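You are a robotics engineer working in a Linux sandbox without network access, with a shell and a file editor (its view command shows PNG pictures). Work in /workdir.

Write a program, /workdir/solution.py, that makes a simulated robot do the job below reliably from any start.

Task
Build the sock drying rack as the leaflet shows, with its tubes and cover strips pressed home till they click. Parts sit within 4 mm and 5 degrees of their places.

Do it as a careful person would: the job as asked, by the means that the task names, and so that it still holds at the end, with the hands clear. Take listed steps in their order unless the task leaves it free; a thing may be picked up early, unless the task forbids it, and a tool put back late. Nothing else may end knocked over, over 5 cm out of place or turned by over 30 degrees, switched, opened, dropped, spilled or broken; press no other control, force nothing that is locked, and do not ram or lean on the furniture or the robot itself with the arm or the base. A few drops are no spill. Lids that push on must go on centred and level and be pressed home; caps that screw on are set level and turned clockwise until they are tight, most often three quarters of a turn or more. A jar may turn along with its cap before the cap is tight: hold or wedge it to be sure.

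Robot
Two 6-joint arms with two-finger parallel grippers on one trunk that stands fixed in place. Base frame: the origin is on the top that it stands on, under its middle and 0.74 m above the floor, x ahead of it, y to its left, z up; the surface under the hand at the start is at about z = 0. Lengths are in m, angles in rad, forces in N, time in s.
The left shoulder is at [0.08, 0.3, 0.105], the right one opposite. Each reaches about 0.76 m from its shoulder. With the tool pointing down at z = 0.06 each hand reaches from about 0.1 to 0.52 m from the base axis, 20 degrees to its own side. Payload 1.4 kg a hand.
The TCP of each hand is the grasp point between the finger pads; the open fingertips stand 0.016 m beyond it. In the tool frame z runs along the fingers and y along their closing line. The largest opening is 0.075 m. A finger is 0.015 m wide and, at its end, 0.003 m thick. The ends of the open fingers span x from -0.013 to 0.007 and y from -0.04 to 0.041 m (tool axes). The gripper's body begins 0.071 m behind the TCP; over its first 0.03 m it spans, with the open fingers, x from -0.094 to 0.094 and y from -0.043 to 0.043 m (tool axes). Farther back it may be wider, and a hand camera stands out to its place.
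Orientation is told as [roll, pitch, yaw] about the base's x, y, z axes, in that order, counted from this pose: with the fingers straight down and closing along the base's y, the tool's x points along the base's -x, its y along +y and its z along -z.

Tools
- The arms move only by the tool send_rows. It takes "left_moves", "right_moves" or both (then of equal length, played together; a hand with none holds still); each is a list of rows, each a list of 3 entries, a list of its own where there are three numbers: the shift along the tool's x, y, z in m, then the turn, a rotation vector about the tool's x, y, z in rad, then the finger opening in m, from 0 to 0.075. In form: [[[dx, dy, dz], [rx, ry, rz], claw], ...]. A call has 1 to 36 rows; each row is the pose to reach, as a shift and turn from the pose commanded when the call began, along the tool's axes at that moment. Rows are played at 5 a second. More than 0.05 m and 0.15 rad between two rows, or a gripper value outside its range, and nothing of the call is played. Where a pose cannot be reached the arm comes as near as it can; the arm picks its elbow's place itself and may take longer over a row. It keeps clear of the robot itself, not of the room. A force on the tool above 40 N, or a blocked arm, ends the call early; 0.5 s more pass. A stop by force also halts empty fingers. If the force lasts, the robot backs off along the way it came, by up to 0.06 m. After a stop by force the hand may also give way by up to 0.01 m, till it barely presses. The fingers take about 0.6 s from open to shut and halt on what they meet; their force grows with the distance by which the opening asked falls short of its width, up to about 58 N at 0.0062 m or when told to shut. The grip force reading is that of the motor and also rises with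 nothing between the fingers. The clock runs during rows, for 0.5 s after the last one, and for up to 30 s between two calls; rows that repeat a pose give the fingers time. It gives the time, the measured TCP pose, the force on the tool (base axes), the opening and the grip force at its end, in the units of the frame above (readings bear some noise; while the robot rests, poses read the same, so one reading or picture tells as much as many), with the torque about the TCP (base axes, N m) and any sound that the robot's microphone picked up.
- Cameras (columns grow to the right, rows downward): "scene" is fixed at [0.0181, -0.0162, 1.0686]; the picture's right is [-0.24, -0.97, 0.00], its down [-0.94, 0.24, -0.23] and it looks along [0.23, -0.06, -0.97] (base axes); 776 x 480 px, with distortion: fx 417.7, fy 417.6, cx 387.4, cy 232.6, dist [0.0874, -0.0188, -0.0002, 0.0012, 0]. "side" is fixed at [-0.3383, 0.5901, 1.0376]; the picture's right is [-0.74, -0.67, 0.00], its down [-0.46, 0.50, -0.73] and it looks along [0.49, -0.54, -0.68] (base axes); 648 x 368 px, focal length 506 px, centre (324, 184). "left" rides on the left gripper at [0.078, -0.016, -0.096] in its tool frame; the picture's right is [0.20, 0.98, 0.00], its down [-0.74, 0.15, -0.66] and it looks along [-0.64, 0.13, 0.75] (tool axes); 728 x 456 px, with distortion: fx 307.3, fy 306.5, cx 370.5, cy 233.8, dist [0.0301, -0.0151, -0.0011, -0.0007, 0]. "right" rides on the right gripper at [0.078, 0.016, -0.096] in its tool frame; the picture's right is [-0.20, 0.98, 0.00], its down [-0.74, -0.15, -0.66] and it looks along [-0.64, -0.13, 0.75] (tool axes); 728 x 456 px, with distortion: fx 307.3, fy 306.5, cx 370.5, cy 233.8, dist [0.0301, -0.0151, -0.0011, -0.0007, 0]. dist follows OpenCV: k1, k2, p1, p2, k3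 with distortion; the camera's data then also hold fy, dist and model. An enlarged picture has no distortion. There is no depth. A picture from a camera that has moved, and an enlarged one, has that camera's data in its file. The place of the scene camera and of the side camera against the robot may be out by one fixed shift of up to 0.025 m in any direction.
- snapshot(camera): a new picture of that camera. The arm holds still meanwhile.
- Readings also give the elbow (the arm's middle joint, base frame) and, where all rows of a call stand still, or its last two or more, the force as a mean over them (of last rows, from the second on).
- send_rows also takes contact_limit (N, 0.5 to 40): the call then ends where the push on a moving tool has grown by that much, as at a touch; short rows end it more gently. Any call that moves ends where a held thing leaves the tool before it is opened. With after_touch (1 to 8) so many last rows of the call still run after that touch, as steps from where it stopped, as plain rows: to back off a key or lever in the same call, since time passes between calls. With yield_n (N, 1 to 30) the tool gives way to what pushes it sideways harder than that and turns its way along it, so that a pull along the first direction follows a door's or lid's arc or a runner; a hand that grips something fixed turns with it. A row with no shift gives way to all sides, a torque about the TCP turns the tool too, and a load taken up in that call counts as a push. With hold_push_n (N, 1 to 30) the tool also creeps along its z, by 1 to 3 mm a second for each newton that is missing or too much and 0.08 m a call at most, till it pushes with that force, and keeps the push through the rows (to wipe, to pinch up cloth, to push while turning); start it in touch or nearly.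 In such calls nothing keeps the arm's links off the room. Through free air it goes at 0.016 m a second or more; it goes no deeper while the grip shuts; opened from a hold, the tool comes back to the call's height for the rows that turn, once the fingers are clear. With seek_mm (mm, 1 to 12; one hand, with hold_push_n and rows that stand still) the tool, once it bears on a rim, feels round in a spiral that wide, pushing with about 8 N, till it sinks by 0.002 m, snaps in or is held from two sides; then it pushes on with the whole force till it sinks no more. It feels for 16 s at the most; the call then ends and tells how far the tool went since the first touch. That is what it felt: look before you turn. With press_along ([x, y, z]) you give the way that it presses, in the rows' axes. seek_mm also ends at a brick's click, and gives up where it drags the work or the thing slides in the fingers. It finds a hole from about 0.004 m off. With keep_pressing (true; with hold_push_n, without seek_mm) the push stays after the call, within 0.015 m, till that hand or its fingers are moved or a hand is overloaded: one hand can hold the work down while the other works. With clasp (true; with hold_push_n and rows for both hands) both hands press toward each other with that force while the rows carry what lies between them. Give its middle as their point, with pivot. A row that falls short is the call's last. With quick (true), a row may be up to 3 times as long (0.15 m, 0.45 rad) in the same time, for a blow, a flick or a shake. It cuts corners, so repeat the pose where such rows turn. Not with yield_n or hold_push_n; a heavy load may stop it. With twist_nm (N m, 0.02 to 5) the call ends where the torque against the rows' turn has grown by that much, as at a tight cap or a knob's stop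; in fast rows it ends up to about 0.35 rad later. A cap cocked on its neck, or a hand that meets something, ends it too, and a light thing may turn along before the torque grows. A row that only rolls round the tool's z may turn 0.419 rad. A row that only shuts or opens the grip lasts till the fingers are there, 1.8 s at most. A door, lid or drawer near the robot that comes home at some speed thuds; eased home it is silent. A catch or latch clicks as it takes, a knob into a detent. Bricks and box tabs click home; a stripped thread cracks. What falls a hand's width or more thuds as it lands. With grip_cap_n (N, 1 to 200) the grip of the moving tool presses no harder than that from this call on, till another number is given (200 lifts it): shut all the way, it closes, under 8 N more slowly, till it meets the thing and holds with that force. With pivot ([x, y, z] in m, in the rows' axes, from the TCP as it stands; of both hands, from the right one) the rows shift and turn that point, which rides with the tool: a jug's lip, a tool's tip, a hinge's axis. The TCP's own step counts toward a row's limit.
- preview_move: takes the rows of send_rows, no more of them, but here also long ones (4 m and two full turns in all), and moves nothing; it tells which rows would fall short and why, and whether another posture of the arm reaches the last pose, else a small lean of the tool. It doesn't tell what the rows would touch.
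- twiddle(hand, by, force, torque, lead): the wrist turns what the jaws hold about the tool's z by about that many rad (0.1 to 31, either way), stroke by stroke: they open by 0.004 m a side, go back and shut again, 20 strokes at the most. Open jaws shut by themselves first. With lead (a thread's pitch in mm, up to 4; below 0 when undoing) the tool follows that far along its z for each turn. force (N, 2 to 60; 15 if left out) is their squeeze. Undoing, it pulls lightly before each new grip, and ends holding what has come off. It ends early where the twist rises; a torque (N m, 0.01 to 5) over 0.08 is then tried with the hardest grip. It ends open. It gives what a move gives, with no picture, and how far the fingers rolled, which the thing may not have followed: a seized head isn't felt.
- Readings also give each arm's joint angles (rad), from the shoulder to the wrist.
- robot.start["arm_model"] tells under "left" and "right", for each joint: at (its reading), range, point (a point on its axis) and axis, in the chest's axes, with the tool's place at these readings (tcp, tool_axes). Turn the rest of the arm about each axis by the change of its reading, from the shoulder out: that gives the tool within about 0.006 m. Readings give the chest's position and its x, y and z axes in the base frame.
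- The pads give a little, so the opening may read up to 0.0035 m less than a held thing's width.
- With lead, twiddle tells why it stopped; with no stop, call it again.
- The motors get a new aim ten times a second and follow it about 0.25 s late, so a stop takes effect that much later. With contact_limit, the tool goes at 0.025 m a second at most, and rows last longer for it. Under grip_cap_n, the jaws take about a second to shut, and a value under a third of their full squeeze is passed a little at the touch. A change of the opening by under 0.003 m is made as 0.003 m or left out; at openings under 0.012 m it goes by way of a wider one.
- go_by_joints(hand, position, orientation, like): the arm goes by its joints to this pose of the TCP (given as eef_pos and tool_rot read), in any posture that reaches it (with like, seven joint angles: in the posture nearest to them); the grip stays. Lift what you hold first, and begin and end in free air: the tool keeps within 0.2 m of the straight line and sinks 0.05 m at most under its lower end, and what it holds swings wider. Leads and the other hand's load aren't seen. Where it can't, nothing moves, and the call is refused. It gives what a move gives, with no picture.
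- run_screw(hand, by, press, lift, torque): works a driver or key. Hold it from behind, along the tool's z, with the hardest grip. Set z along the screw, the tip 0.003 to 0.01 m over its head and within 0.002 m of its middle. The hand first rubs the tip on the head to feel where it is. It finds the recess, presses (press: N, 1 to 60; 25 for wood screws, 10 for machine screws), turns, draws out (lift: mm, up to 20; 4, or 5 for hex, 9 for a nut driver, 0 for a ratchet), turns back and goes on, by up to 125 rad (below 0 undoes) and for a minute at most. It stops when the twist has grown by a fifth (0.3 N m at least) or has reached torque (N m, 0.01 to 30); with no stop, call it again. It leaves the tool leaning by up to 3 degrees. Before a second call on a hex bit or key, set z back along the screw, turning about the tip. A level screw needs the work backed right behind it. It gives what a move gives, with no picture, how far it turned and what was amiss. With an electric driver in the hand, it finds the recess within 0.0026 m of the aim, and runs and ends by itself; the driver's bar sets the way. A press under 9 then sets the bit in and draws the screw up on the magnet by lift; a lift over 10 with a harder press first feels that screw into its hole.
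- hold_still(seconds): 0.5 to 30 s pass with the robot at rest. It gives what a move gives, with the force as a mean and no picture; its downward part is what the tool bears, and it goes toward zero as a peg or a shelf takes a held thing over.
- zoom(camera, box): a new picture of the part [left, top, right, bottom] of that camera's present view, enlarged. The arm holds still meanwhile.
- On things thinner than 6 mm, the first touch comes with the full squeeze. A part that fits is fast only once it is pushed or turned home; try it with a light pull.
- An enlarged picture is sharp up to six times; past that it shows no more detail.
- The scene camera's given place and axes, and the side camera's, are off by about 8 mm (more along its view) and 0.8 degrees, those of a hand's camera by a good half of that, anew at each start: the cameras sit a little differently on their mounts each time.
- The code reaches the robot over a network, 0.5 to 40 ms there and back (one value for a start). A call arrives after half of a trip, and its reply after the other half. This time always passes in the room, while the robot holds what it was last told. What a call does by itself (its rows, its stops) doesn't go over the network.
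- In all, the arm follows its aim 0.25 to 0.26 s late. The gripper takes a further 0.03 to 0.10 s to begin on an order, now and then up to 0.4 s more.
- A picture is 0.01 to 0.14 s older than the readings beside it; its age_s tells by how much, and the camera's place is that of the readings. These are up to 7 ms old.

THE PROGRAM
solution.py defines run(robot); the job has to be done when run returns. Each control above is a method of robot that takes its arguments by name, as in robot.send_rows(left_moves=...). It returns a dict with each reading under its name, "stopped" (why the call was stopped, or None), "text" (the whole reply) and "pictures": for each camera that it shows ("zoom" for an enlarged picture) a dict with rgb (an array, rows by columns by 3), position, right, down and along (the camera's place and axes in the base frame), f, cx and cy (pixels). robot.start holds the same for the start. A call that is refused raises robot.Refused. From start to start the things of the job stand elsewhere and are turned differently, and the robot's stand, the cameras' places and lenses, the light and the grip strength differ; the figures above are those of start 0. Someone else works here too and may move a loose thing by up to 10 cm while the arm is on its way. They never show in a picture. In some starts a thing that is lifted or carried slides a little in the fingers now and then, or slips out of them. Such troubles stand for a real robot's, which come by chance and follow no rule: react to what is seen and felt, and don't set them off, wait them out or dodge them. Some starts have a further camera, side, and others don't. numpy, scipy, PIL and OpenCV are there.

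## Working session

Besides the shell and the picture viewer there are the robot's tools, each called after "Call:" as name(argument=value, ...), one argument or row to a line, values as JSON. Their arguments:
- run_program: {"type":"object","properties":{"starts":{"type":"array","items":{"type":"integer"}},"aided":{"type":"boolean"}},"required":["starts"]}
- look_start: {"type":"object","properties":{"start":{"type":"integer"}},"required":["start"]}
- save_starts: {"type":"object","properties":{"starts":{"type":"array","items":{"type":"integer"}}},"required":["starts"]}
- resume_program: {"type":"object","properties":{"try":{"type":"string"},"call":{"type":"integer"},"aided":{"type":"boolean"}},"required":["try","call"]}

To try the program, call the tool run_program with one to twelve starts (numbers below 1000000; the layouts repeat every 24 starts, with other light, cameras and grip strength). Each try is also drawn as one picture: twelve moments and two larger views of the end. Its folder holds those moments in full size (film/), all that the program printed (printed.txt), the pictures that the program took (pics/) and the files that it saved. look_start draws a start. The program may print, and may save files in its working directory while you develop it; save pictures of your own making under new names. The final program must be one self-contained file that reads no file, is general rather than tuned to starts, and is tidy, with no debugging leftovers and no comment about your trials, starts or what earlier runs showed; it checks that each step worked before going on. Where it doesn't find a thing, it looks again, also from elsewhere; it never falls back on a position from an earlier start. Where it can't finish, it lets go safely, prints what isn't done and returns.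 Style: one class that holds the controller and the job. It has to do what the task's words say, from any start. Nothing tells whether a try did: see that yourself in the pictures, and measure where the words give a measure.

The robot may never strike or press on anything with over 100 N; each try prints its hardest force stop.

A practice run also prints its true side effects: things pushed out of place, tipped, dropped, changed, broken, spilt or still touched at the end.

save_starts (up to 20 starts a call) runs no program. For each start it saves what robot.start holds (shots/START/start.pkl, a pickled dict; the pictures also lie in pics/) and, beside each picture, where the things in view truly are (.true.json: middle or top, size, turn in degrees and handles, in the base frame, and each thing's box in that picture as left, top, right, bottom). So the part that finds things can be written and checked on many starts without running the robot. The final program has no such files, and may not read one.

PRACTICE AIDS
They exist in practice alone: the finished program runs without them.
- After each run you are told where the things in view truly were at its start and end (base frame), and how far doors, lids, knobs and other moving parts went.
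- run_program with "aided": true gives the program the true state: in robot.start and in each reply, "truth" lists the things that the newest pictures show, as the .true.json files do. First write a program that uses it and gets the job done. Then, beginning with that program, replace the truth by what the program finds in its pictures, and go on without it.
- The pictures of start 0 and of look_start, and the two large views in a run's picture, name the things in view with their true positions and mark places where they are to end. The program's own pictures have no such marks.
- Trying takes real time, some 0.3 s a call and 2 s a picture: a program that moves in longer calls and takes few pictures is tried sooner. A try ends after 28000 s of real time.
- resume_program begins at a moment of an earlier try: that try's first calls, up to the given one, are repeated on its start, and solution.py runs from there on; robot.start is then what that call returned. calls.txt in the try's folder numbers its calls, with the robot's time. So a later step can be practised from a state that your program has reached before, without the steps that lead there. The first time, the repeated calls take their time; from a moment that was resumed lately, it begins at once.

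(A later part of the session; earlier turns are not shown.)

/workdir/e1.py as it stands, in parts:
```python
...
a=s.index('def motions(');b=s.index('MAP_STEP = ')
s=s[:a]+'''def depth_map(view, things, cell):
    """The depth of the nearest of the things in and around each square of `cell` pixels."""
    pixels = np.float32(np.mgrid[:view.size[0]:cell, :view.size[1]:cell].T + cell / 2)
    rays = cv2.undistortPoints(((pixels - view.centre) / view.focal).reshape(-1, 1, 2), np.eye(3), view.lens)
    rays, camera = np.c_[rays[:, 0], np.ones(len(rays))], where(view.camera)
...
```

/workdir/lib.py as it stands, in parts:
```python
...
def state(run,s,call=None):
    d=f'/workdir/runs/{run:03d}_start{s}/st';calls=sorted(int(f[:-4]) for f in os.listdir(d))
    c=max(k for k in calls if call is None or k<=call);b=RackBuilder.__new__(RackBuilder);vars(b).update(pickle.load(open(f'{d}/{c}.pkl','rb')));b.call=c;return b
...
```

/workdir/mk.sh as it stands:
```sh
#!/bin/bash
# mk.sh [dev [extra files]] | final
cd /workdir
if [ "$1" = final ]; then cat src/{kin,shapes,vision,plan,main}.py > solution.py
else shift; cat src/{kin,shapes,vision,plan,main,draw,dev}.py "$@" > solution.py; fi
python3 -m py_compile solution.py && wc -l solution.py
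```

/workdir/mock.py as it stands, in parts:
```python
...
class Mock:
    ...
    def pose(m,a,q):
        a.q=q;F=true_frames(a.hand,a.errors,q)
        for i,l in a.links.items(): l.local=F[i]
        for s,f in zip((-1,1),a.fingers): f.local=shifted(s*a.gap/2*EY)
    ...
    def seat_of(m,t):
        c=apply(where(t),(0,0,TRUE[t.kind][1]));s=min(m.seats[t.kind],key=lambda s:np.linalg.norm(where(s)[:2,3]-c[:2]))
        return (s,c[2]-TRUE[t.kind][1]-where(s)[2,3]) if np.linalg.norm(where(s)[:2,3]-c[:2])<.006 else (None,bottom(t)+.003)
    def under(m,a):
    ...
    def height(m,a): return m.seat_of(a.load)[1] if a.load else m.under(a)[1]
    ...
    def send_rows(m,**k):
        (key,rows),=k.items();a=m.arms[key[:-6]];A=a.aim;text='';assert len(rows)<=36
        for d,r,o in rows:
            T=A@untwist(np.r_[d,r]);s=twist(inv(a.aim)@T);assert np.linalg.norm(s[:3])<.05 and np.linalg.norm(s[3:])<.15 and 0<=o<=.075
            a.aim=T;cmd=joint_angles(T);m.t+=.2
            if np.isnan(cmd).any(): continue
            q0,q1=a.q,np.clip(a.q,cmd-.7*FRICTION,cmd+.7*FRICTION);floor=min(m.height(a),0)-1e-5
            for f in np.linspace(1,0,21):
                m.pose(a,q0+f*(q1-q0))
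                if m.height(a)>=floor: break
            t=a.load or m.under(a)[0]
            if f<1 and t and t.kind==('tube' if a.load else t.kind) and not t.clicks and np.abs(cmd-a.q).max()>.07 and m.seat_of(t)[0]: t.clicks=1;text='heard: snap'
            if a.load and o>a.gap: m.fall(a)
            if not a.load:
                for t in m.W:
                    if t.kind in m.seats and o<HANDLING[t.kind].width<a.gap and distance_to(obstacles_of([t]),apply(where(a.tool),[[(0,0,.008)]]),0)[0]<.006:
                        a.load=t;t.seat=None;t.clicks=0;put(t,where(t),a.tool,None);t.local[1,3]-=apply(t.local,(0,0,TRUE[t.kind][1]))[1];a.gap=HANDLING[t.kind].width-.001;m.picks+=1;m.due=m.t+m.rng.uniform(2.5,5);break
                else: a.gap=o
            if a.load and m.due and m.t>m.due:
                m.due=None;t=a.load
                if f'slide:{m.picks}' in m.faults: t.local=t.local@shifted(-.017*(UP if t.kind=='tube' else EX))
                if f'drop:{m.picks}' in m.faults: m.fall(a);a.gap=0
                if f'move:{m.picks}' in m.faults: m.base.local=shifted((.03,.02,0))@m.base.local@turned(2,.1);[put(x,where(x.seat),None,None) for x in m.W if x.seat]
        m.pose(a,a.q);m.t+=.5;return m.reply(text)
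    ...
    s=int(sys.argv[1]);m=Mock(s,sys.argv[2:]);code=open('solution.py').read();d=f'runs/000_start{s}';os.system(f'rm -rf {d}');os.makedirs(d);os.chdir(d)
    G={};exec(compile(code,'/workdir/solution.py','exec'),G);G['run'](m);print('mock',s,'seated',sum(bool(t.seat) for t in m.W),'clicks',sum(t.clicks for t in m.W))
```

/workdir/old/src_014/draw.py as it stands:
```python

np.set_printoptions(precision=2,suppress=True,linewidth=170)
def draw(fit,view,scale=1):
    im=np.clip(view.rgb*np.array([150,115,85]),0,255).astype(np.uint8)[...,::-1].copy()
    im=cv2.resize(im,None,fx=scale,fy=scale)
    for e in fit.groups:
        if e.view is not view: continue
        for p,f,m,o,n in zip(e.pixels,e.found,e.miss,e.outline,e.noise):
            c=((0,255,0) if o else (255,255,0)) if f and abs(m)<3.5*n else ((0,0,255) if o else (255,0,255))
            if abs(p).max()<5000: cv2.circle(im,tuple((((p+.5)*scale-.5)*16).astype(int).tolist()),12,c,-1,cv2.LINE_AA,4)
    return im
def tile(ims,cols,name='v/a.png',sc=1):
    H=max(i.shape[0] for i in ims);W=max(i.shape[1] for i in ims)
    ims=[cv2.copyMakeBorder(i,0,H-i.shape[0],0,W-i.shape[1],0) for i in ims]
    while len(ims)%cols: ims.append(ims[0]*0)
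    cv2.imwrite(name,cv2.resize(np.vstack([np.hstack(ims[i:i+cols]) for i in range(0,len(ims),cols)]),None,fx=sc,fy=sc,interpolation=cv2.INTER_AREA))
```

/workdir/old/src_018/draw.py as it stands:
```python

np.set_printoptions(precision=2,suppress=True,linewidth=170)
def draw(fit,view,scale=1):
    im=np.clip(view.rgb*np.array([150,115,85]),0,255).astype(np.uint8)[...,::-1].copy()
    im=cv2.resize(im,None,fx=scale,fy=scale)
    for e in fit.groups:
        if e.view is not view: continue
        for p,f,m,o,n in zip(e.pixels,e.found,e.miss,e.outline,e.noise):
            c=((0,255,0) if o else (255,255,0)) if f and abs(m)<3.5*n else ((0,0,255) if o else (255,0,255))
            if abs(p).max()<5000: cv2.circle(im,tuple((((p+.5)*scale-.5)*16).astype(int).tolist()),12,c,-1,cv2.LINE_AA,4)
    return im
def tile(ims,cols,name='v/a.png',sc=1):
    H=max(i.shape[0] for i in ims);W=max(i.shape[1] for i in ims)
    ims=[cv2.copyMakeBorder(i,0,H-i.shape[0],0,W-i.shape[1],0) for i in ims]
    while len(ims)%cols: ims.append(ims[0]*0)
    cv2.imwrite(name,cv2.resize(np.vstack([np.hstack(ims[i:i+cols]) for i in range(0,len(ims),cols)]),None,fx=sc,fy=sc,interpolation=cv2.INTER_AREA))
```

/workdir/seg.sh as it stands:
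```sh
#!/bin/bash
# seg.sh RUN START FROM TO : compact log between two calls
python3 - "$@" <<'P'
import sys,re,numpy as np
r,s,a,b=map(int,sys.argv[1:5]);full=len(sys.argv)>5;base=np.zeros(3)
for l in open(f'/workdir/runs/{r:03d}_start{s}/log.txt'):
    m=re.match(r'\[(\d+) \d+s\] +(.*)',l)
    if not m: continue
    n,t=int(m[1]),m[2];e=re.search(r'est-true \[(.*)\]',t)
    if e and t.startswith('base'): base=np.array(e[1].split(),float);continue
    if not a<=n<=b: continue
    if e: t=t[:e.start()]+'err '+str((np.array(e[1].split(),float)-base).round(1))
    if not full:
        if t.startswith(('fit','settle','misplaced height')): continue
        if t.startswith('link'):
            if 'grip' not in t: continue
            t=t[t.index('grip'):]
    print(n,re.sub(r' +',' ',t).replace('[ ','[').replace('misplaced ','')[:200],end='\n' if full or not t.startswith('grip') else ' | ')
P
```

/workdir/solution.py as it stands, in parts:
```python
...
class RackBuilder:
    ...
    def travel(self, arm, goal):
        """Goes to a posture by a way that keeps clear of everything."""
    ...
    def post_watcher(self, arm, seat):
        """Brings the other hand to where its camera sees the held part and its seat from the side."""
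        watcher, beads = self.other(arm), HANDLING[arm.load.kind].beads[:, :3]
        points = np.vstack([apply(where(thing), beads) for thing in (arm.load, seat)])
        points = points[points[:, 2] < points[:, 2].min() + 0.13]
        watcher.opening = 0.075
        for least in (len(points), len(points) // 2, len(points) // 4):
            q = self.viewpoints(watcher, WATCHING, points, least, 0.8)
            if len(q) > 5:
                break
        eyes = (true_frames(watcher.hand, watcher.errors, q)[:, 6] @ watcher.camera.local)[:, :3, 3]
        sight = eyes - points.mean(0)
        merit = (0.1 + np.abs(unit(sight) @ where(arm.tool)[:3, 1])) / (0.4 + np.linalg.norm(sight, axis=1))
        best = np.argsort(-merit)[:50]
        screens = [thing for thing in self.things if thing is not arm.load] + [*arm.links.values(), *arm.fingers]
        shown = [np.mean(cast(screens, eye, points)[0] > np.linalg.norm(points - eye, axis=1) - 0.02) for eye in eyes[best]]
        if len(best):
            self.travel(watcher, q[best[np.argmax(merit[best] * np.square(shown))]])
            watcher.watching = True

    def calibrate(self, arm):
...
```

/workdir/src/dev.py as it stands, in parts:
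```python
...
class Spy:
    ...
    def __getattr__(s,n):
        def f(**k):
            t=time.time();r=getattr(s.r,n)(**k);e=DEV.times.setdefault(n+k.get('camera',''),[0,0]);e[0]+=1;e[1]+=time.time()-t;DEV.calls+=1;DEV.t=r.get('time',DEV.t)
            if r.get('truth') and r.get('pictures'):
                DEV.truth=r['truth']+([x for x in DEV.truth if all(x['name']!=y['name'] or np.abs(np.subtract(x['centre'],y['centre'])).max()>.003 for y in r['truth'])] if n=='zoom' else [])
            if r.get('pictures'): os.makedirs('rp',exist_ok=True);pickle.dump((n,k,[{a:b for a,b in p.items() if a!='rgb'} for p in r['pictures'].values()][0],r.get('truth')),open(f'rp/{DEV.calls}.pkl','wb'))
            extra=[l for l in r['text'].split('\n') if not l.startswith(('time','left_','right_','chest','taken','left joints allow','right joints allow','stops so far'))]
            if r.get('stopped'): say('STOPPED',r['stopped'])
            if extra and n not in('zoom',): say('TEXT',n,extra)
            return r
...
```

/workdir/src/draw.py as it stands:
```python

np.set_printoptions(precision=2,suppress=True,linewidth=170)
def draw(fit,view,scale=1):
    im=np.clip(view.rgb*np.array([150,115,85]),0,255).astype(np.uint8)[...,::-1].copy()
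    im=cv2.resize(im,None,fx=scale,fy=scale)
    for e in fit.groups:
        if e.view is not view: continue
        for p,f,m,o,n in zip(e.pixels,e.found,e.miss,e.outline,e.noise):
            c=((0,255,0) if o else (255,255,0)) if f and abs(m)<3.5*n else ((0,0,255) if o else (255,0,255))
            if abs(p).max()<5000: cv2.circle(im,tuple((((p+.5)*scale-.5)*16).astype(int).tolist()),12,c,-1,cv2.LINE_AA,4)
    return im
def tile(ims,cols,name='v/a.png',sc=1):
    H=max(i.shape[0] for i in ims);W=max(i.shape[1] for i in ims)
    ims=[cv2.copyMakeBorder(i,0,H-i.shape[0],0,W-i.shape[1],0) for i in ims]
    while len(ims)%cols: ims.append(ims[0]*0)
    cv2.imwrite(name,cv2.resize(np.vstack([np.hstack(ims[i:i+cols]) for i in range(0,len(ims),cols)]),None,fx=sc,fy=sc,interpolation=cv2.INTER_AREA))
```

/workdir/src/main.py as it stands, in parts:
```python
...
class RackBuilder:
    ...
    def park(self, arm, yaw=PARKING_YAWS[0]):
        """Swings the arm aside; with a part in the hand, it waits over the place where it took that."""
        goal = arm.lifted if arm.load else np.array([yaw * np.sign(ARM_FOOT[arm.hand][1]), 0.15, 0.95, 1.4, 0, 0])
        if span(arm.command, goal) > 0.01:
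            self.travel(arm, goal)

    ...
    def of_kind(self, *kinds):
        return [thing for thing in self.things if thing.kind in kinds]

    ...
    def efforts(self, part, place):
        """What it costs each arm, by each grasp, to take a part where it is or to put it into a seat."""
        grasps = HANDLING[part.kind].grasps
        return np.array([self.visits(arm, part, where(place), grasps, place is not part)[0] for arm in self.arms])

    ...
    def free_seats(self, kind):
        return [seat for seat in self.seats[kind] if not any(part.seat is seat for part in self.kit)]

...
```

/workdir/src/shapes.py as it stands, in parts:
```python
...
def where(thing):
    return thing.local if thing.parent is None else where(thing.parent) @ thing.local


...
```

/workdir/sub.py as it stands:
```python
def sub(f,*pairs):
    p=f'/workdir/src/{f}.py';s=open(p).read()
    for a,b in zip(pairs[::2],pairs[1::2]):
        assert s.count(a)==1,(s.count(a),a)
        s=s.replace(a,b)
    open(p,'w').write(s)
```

```bash
cd /workdir && ./seg.sh 0 7 43 75 | cut -c1-150 | head -24;  ./seg.sh 0 7 189 203 | grep -E "turn|watch|TROU" | cut -c1-200
```

```text
43 base [-0. 0. 0. -0. -0. 0.1]
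43 ==== PICK right tube [476.2 -422.7 85. ] grasp [0. 0. 100.] 33.0
43 turn [0. 0. -108.] q [-28. 27. 164. 65. 4. 6.] guard [203.6]
44 TEXT send_rows ['']
45 TEXT send_rows ['']
46 TEXT snapshot ['']
47 tube true [477. -422. 85.] tilt 0 err [0. -0.1 -0.2]
47 pick tube [0.3 -0.4 -0.1 0.5 -0.4 -0.1]
48 TEXT send_rows ['']
49 TEXT send_rows ['']
50 TEXT send_rows ['']
51 TEXT send_rows ['']
51 glide [-0.4 -0.8 -3.7 0.2 5.7 1.1] F 0 gap 0.046
52 TEXT send_rows ['']
53 TEXT send_rows ['']
53 glide [0.1 -0. -0.7 1.5 5.3 -0. ] F 0 gap 0.015
53 ==== PLACE tube [-112. 76. 6.] [268.7 -147. 6. ]
53 turn [0. 0. 0.] q [45. -23. 213. 96. -51. -105.] guard [122.9]
54 TEXT send_rows ['']
55 TEXT send_rows ['']
56 TEXT send_rows ['']
57 TEXT send_rows ['']
57 watcher True [496. 100.6 170. ] [-0.4 0.2 1.9 0.1 1. 1.5]
58 TEXT snapshot ['']
189 turn [0. 0. 0.] q [62. -11. 199. 110. -21. -93.] guard [124.4]
200 turn [0. 0. -24.] q [107. 56. 116. 115. -2. -8.] guard [148.4]
201 !! TROUBLE RuntimeError: there is no free way for the arm IN ['assemble', 'advance', 'place', 'post_watcher', 'travel']
```

```bash
cd /workdir && sed -i "s/if not l.startswith(('time'/if l and not l.startswith(('time'/" src/dev.py; ./seg.sh 0 7 58 75 | grep -v TEXT | cut -c1-150 | head -16
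```

```text
60 grip [0.3 -0.1 -0.2 -0. -4.9 -1.2] | 60 tube true [275. -148. 150.] tilt 0 err [-0.2 0.6 -0.1]
64 grip [0.3 -0.1 0.1 -0. -9.9 -0.4] | 64 tube true [269. -146. 122.] tilt 0 err [-0.1 -0.4 -0.1]
64 line_up tube [-0. -0. 35.9 -0.1 -0.3 35.9]
65 glide [0. -0.3 -2.2 -3.9 1.7 -1.2] F 0 gap 0.015
66 glide [-0.3 -0. 0.3 -0.9 0.4 -0.7] F 0 gap 0.015
67 press 6 [-4.1 -4.3 -5.4 -24.9 20.9 -3.9] F None
70 grip [-0. -0.1 -0.2 -0. -8.5 1.1] | 70 tube true [265. -151. 80.] tilt 2 err [-0.3 0.5 0.3]
70 insert tube [-5.8 -6.6 -5.7 -4.7 -5. -5.7]
70 !! MISS
71 glide [-0.1 -0.1 1.8 0.5 -1.1 0. ] F 0 gap 0.015
74 grip [0.3 -0.1 -0. -0. -8.3 -0.5] | 74 tube true [264. -151. 120.] tilt 2 err [0.5 0.4 0.3]
```

```bash
cd /workdir && PYTHONPATH=. python3 - <<'E'
from sub import sub
s=open('mock.py').read()
s=s.replace('''            for f in np.linspace(1,0,21):
                m.pose(a,q0+f*(q1-q0))
                if m.height(a)>=floor: break
''','''            f=0
            for g in np.linspace(0,1,21)[1:] if m.height(a)<.02 else [1]:
                m.pose(a,q0+g*(q1-q0))
                if m.height(a)<floor: break
                f=g
            m.pose(a,q0+f*(q1-q0))
''').replace("floor=min(m.height(a),0)-1e-5","floor=min(m.height(a)-1e-4,-3e-4)").replace("<.006 else (None","<.016 else (None")
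open('mock.py','w').write(s)
sub('main','''        if len(best):
            self.travel(watcher, q[best[np.argmax(merit[best] * np.square(shown))]])
            watcher.watching = True
''','''        for i in best[np.argsort(-merit[best] * np.square(shown))[:3]]:
            with contextlib.suppress(RuntimeError):
                self.travel(watcher, q[i])
                watcher.watching = True
                break
''')
E
./mk.sh dev; (timeout 570 python3 mock.py 7 > v/o1.txt 2>&1 & timeout 570 python3 mock.py 2 slide:1 slide:5 > v/o2.txt 2>&1; wait); tail -qn 3 v/o1.txt v/o2.txt | cut -c1-200; ./brief.sh 0
```

```text
1804 solution.py
not done: ['tube', 'tube', 'rail', 'rail', 'rod', 'rod', 'rod', 'rod', 'rod', 'rod', 'strip', 'strip']
real 32 cpu 32 {'send_rows': (76, 1), 'snapshotscene': (8, 0), 'zoomscene': (22, 2), 'snapshotleft': (5, 1), 'snapshotright': (13, 2), 'zoomleft': (6, 1)}
mock 7 seated 2 clicks 2
not done: ['tube', 'tube', 'tube', 'rail', 'rail', 'rod', 'rod', 'rod', 'rod', 'rod', 'rod', 'strip', 'strip']
real 28 cpu 29 {'send_rows': (50, 1), 'snapshotscene': (7, 0), 'zoomscene': (17, 1), 'snapshotleft': (5, 1), 'snapshotright': (9, 1), 'zoomleft': (3, 0)}
mock 2 seated 1 clicks 1
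000_start2 45:r-tube*. 83:l-tube <83 the place is out of reach > 85:l-tube <85 the place is out of reach > 87:l-tube <87 the place is out of reach > 89:l-tube <89 the place is out of reach > 91:l-tube <91 the place is out of reach >
000_start7 43:r-tube*. 83:r-tube*. 122:l-tube <122 the place is out of reach > 124:l-tube <124 the place is out of reach > 126:l-tube <126 the place is out of reach > 128:l-tube <128 the place is out of reach > 130:l-tube <130 the place is out of reach >
```

```bash
cd /workdir && python3 - <<'E'
from lib import *
b=state(0,2)
for t in b.things:
    if t.kind not in('rod',): print(t.kind,(where(t)[:3,3]*1000).round(),where(t)[2,2].round(3),end='; ')
print([a.q for a in b.arms])
p=[t for t in b.of_kind('tube') if not t.seat]
print([b.efforts(t,t).min(1) for t in p],[b.efforts(p[0],s).min(1) for s in b.free_seats('tube')])
E
```

```text
base [267.  67.   0.] 1.0; rail [ 350. -369.    0.] 1.0; rail [ 408. -254.    0.] 1.0; strip [ 244. -256.    0.] 1.0; strip [  80. -151.    0.] 1.0; rest [357. 368.  -0.] 1.0; holder [ 487. -302.    0.] 1.0; tube [ 494. -392.    5.] 1.0; tube [ 489. -332.    5.] 1.0; tube [ 484. -272.    5.] 1.0; tube [376. -13.   6.] 1.0; leaflet [ 475. -233.    0.] 1.0; [array([2.29, 0.16, 0.96, 1.39, 0.01, 0.01]), array([-2.29,  0.16,  0.96,  1.39,  0.01,  0.01])]
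[array([inf, inf]), array([inf, inf]), array([inf, inf])] [array([0.18, 1.56]), array([0.33, 0.55]), array([0.27, 0.2 ])]
```

```bash
cd /workdir && sed -i "s/,G);G\['run'\](m)/,G);G['leaflet_pose']=lambda *a:m.W[-1].local;G['run'](m)/" mock.py; (timeout 570 python3 mock.py 7 > v/o1.txt 2>&1 & timeout 570 python3 mock.py 2 slide:1 slide:5 > v/o2.txt 2>&1; wait); tail -qn 3 v/o1.txt v/o2.txt | cut -c1-200; ./brief.sh 0
```

```text
not done: []
real 151 cpu 151 {'send_rows': (383, 8), 'snapshotscene': (18, 1), 'zoomscene': (92, 10), 'snapshotleft': (41, 5), 'snapshotright': (37, 5), 'zoomleft': (24, 3), 'zoomright': (28, 4)}
mock 7 seated 14 clicks 6
not done: []
real 133 cpu 133 {'send_rows': (376, 7), 'snapshotscene': (18, 1), 'zoomscene': (92, 9), 'snapshotleft': (37, 5), 'snapshotright': (41, 5), 'zoomleft': (24, 3), 'zoomright': (24, 3)}
mock 2 seated 14 clicks 6
000_start2 45:r-tube*. 83:r-tube*. 122:r-tube*. 161:r-tube*. 199:r-rail. 237:r-rail. 276:l-rod. 315:l-rod. 355:l-rod. 395:l-rod. 434:l-rod. 473:l-rod. 515:r-strip. P* 567:r-strip nw. P*
000_start7 43:r-tube*. 82:r-tube*. 121:r-tube*. 160:r-tube*. 198:r-rail. 237:r-rail. 277:l-rod. <310 there is no free way for the arm > <312 there is no free way for the arm > 321:l-rod. 362:l-rod. 401:l-rod. 440:l-rod. 478:l-rod. 515:r-strip. P* 569:l-strip. P*
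```

```bash
cd /workdir && ./seg.sh 0 7 285 321 | grep -E "watch|TROU|glide" | cut -c1-170 | tail -7; PYTHONPATH=. python3 - <<'E'
from sub import sub
sub('main','''        for arm in sorted(self.arms, key=lambda arm: not arm.watching):
            self.park(arm, yaw)
''','''        first, second = sorted(self.arms, key=lambda arm: not arm.watching)
        with contextlib.suppress(RuntimeError):
            self.park(first, yaw)
        self.park(second, yaw)
        self.park(first, yaw)
''')
E
./mk.sh dev; (timeout 570 python3 mock.py 7 > v/o1.txt 2>&1 & timeout 570 python3 mock.py 11 > v/o2.txt 2>&1; wait); tail -qn 1 v/o1.txt v/o2.txt | cut -c1-200; rm -rf runs/000_start2; ./brief.sh 0; cp -r src old/src_020
```

```text
299 glide [-0.2 0.1 0.9 -4.1 -2.5 -0.7] F 0 gap 0.009000000000000001
300 glide [-0.3 0.3 -0.2 2.3 1.7 -0.7] F 0 gap 0.009000000000000001
307 glide [-1. 0.7 4.4 -5.5 -7.2 3.5] F 0 gap 0.028
310 !! TROUBLE RuntimeError: there is no free way for the arm IN ['assemble', 'inspect', 'park_both', 'park', 'travel']
312 glide [0.1 -0.1 -1. 4.7 2.6 -0. ] F 0 gap 0.042
312 !! TROUBLE RuntimeError: there is no free way for the arm IN ['assemble', 'inspect', 'park_both', 'park', 'travel']
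314 glide [-0.2 0.4 1.2 -214.4 -119.2 0.2] F 0 gap 0.042
1807 solution.py
mock 7 seated 14 clicks 6
mock 11 seated 14 clicks 6
000_start11 47:r-tube*. 87:r-tube*. 126:r-tube*. 165:r-tube*. 201:r-rail. 242:r-rail M M M <304 the rail does not go in > <328 the rail or its seat is not where it should be > <344 the rail or its seat is not where it should be > <375 the rail or its seat is not where it should be > <384 LOSE rail [ 355.7 -441.5   25.2]> 386:r-rail. 425:r-rod. 466:r-rod. 509:r-rod. 550:r-rod. 593:r-rod. 633:r-rod. 674:r-strip. P* 726:r-strip. P*
000_start7 43:r-tube*. 82:r-tube*. 121:r-tube*. 160:r-tube*. 198:r-rail. 237:r-rail. 277:l-rod. 316:l-rod. 355:l-rod. 394:l-rod. 433:l-rod. 474:l-rod. 513:r-strip. P* 565:l-strip. P*
```

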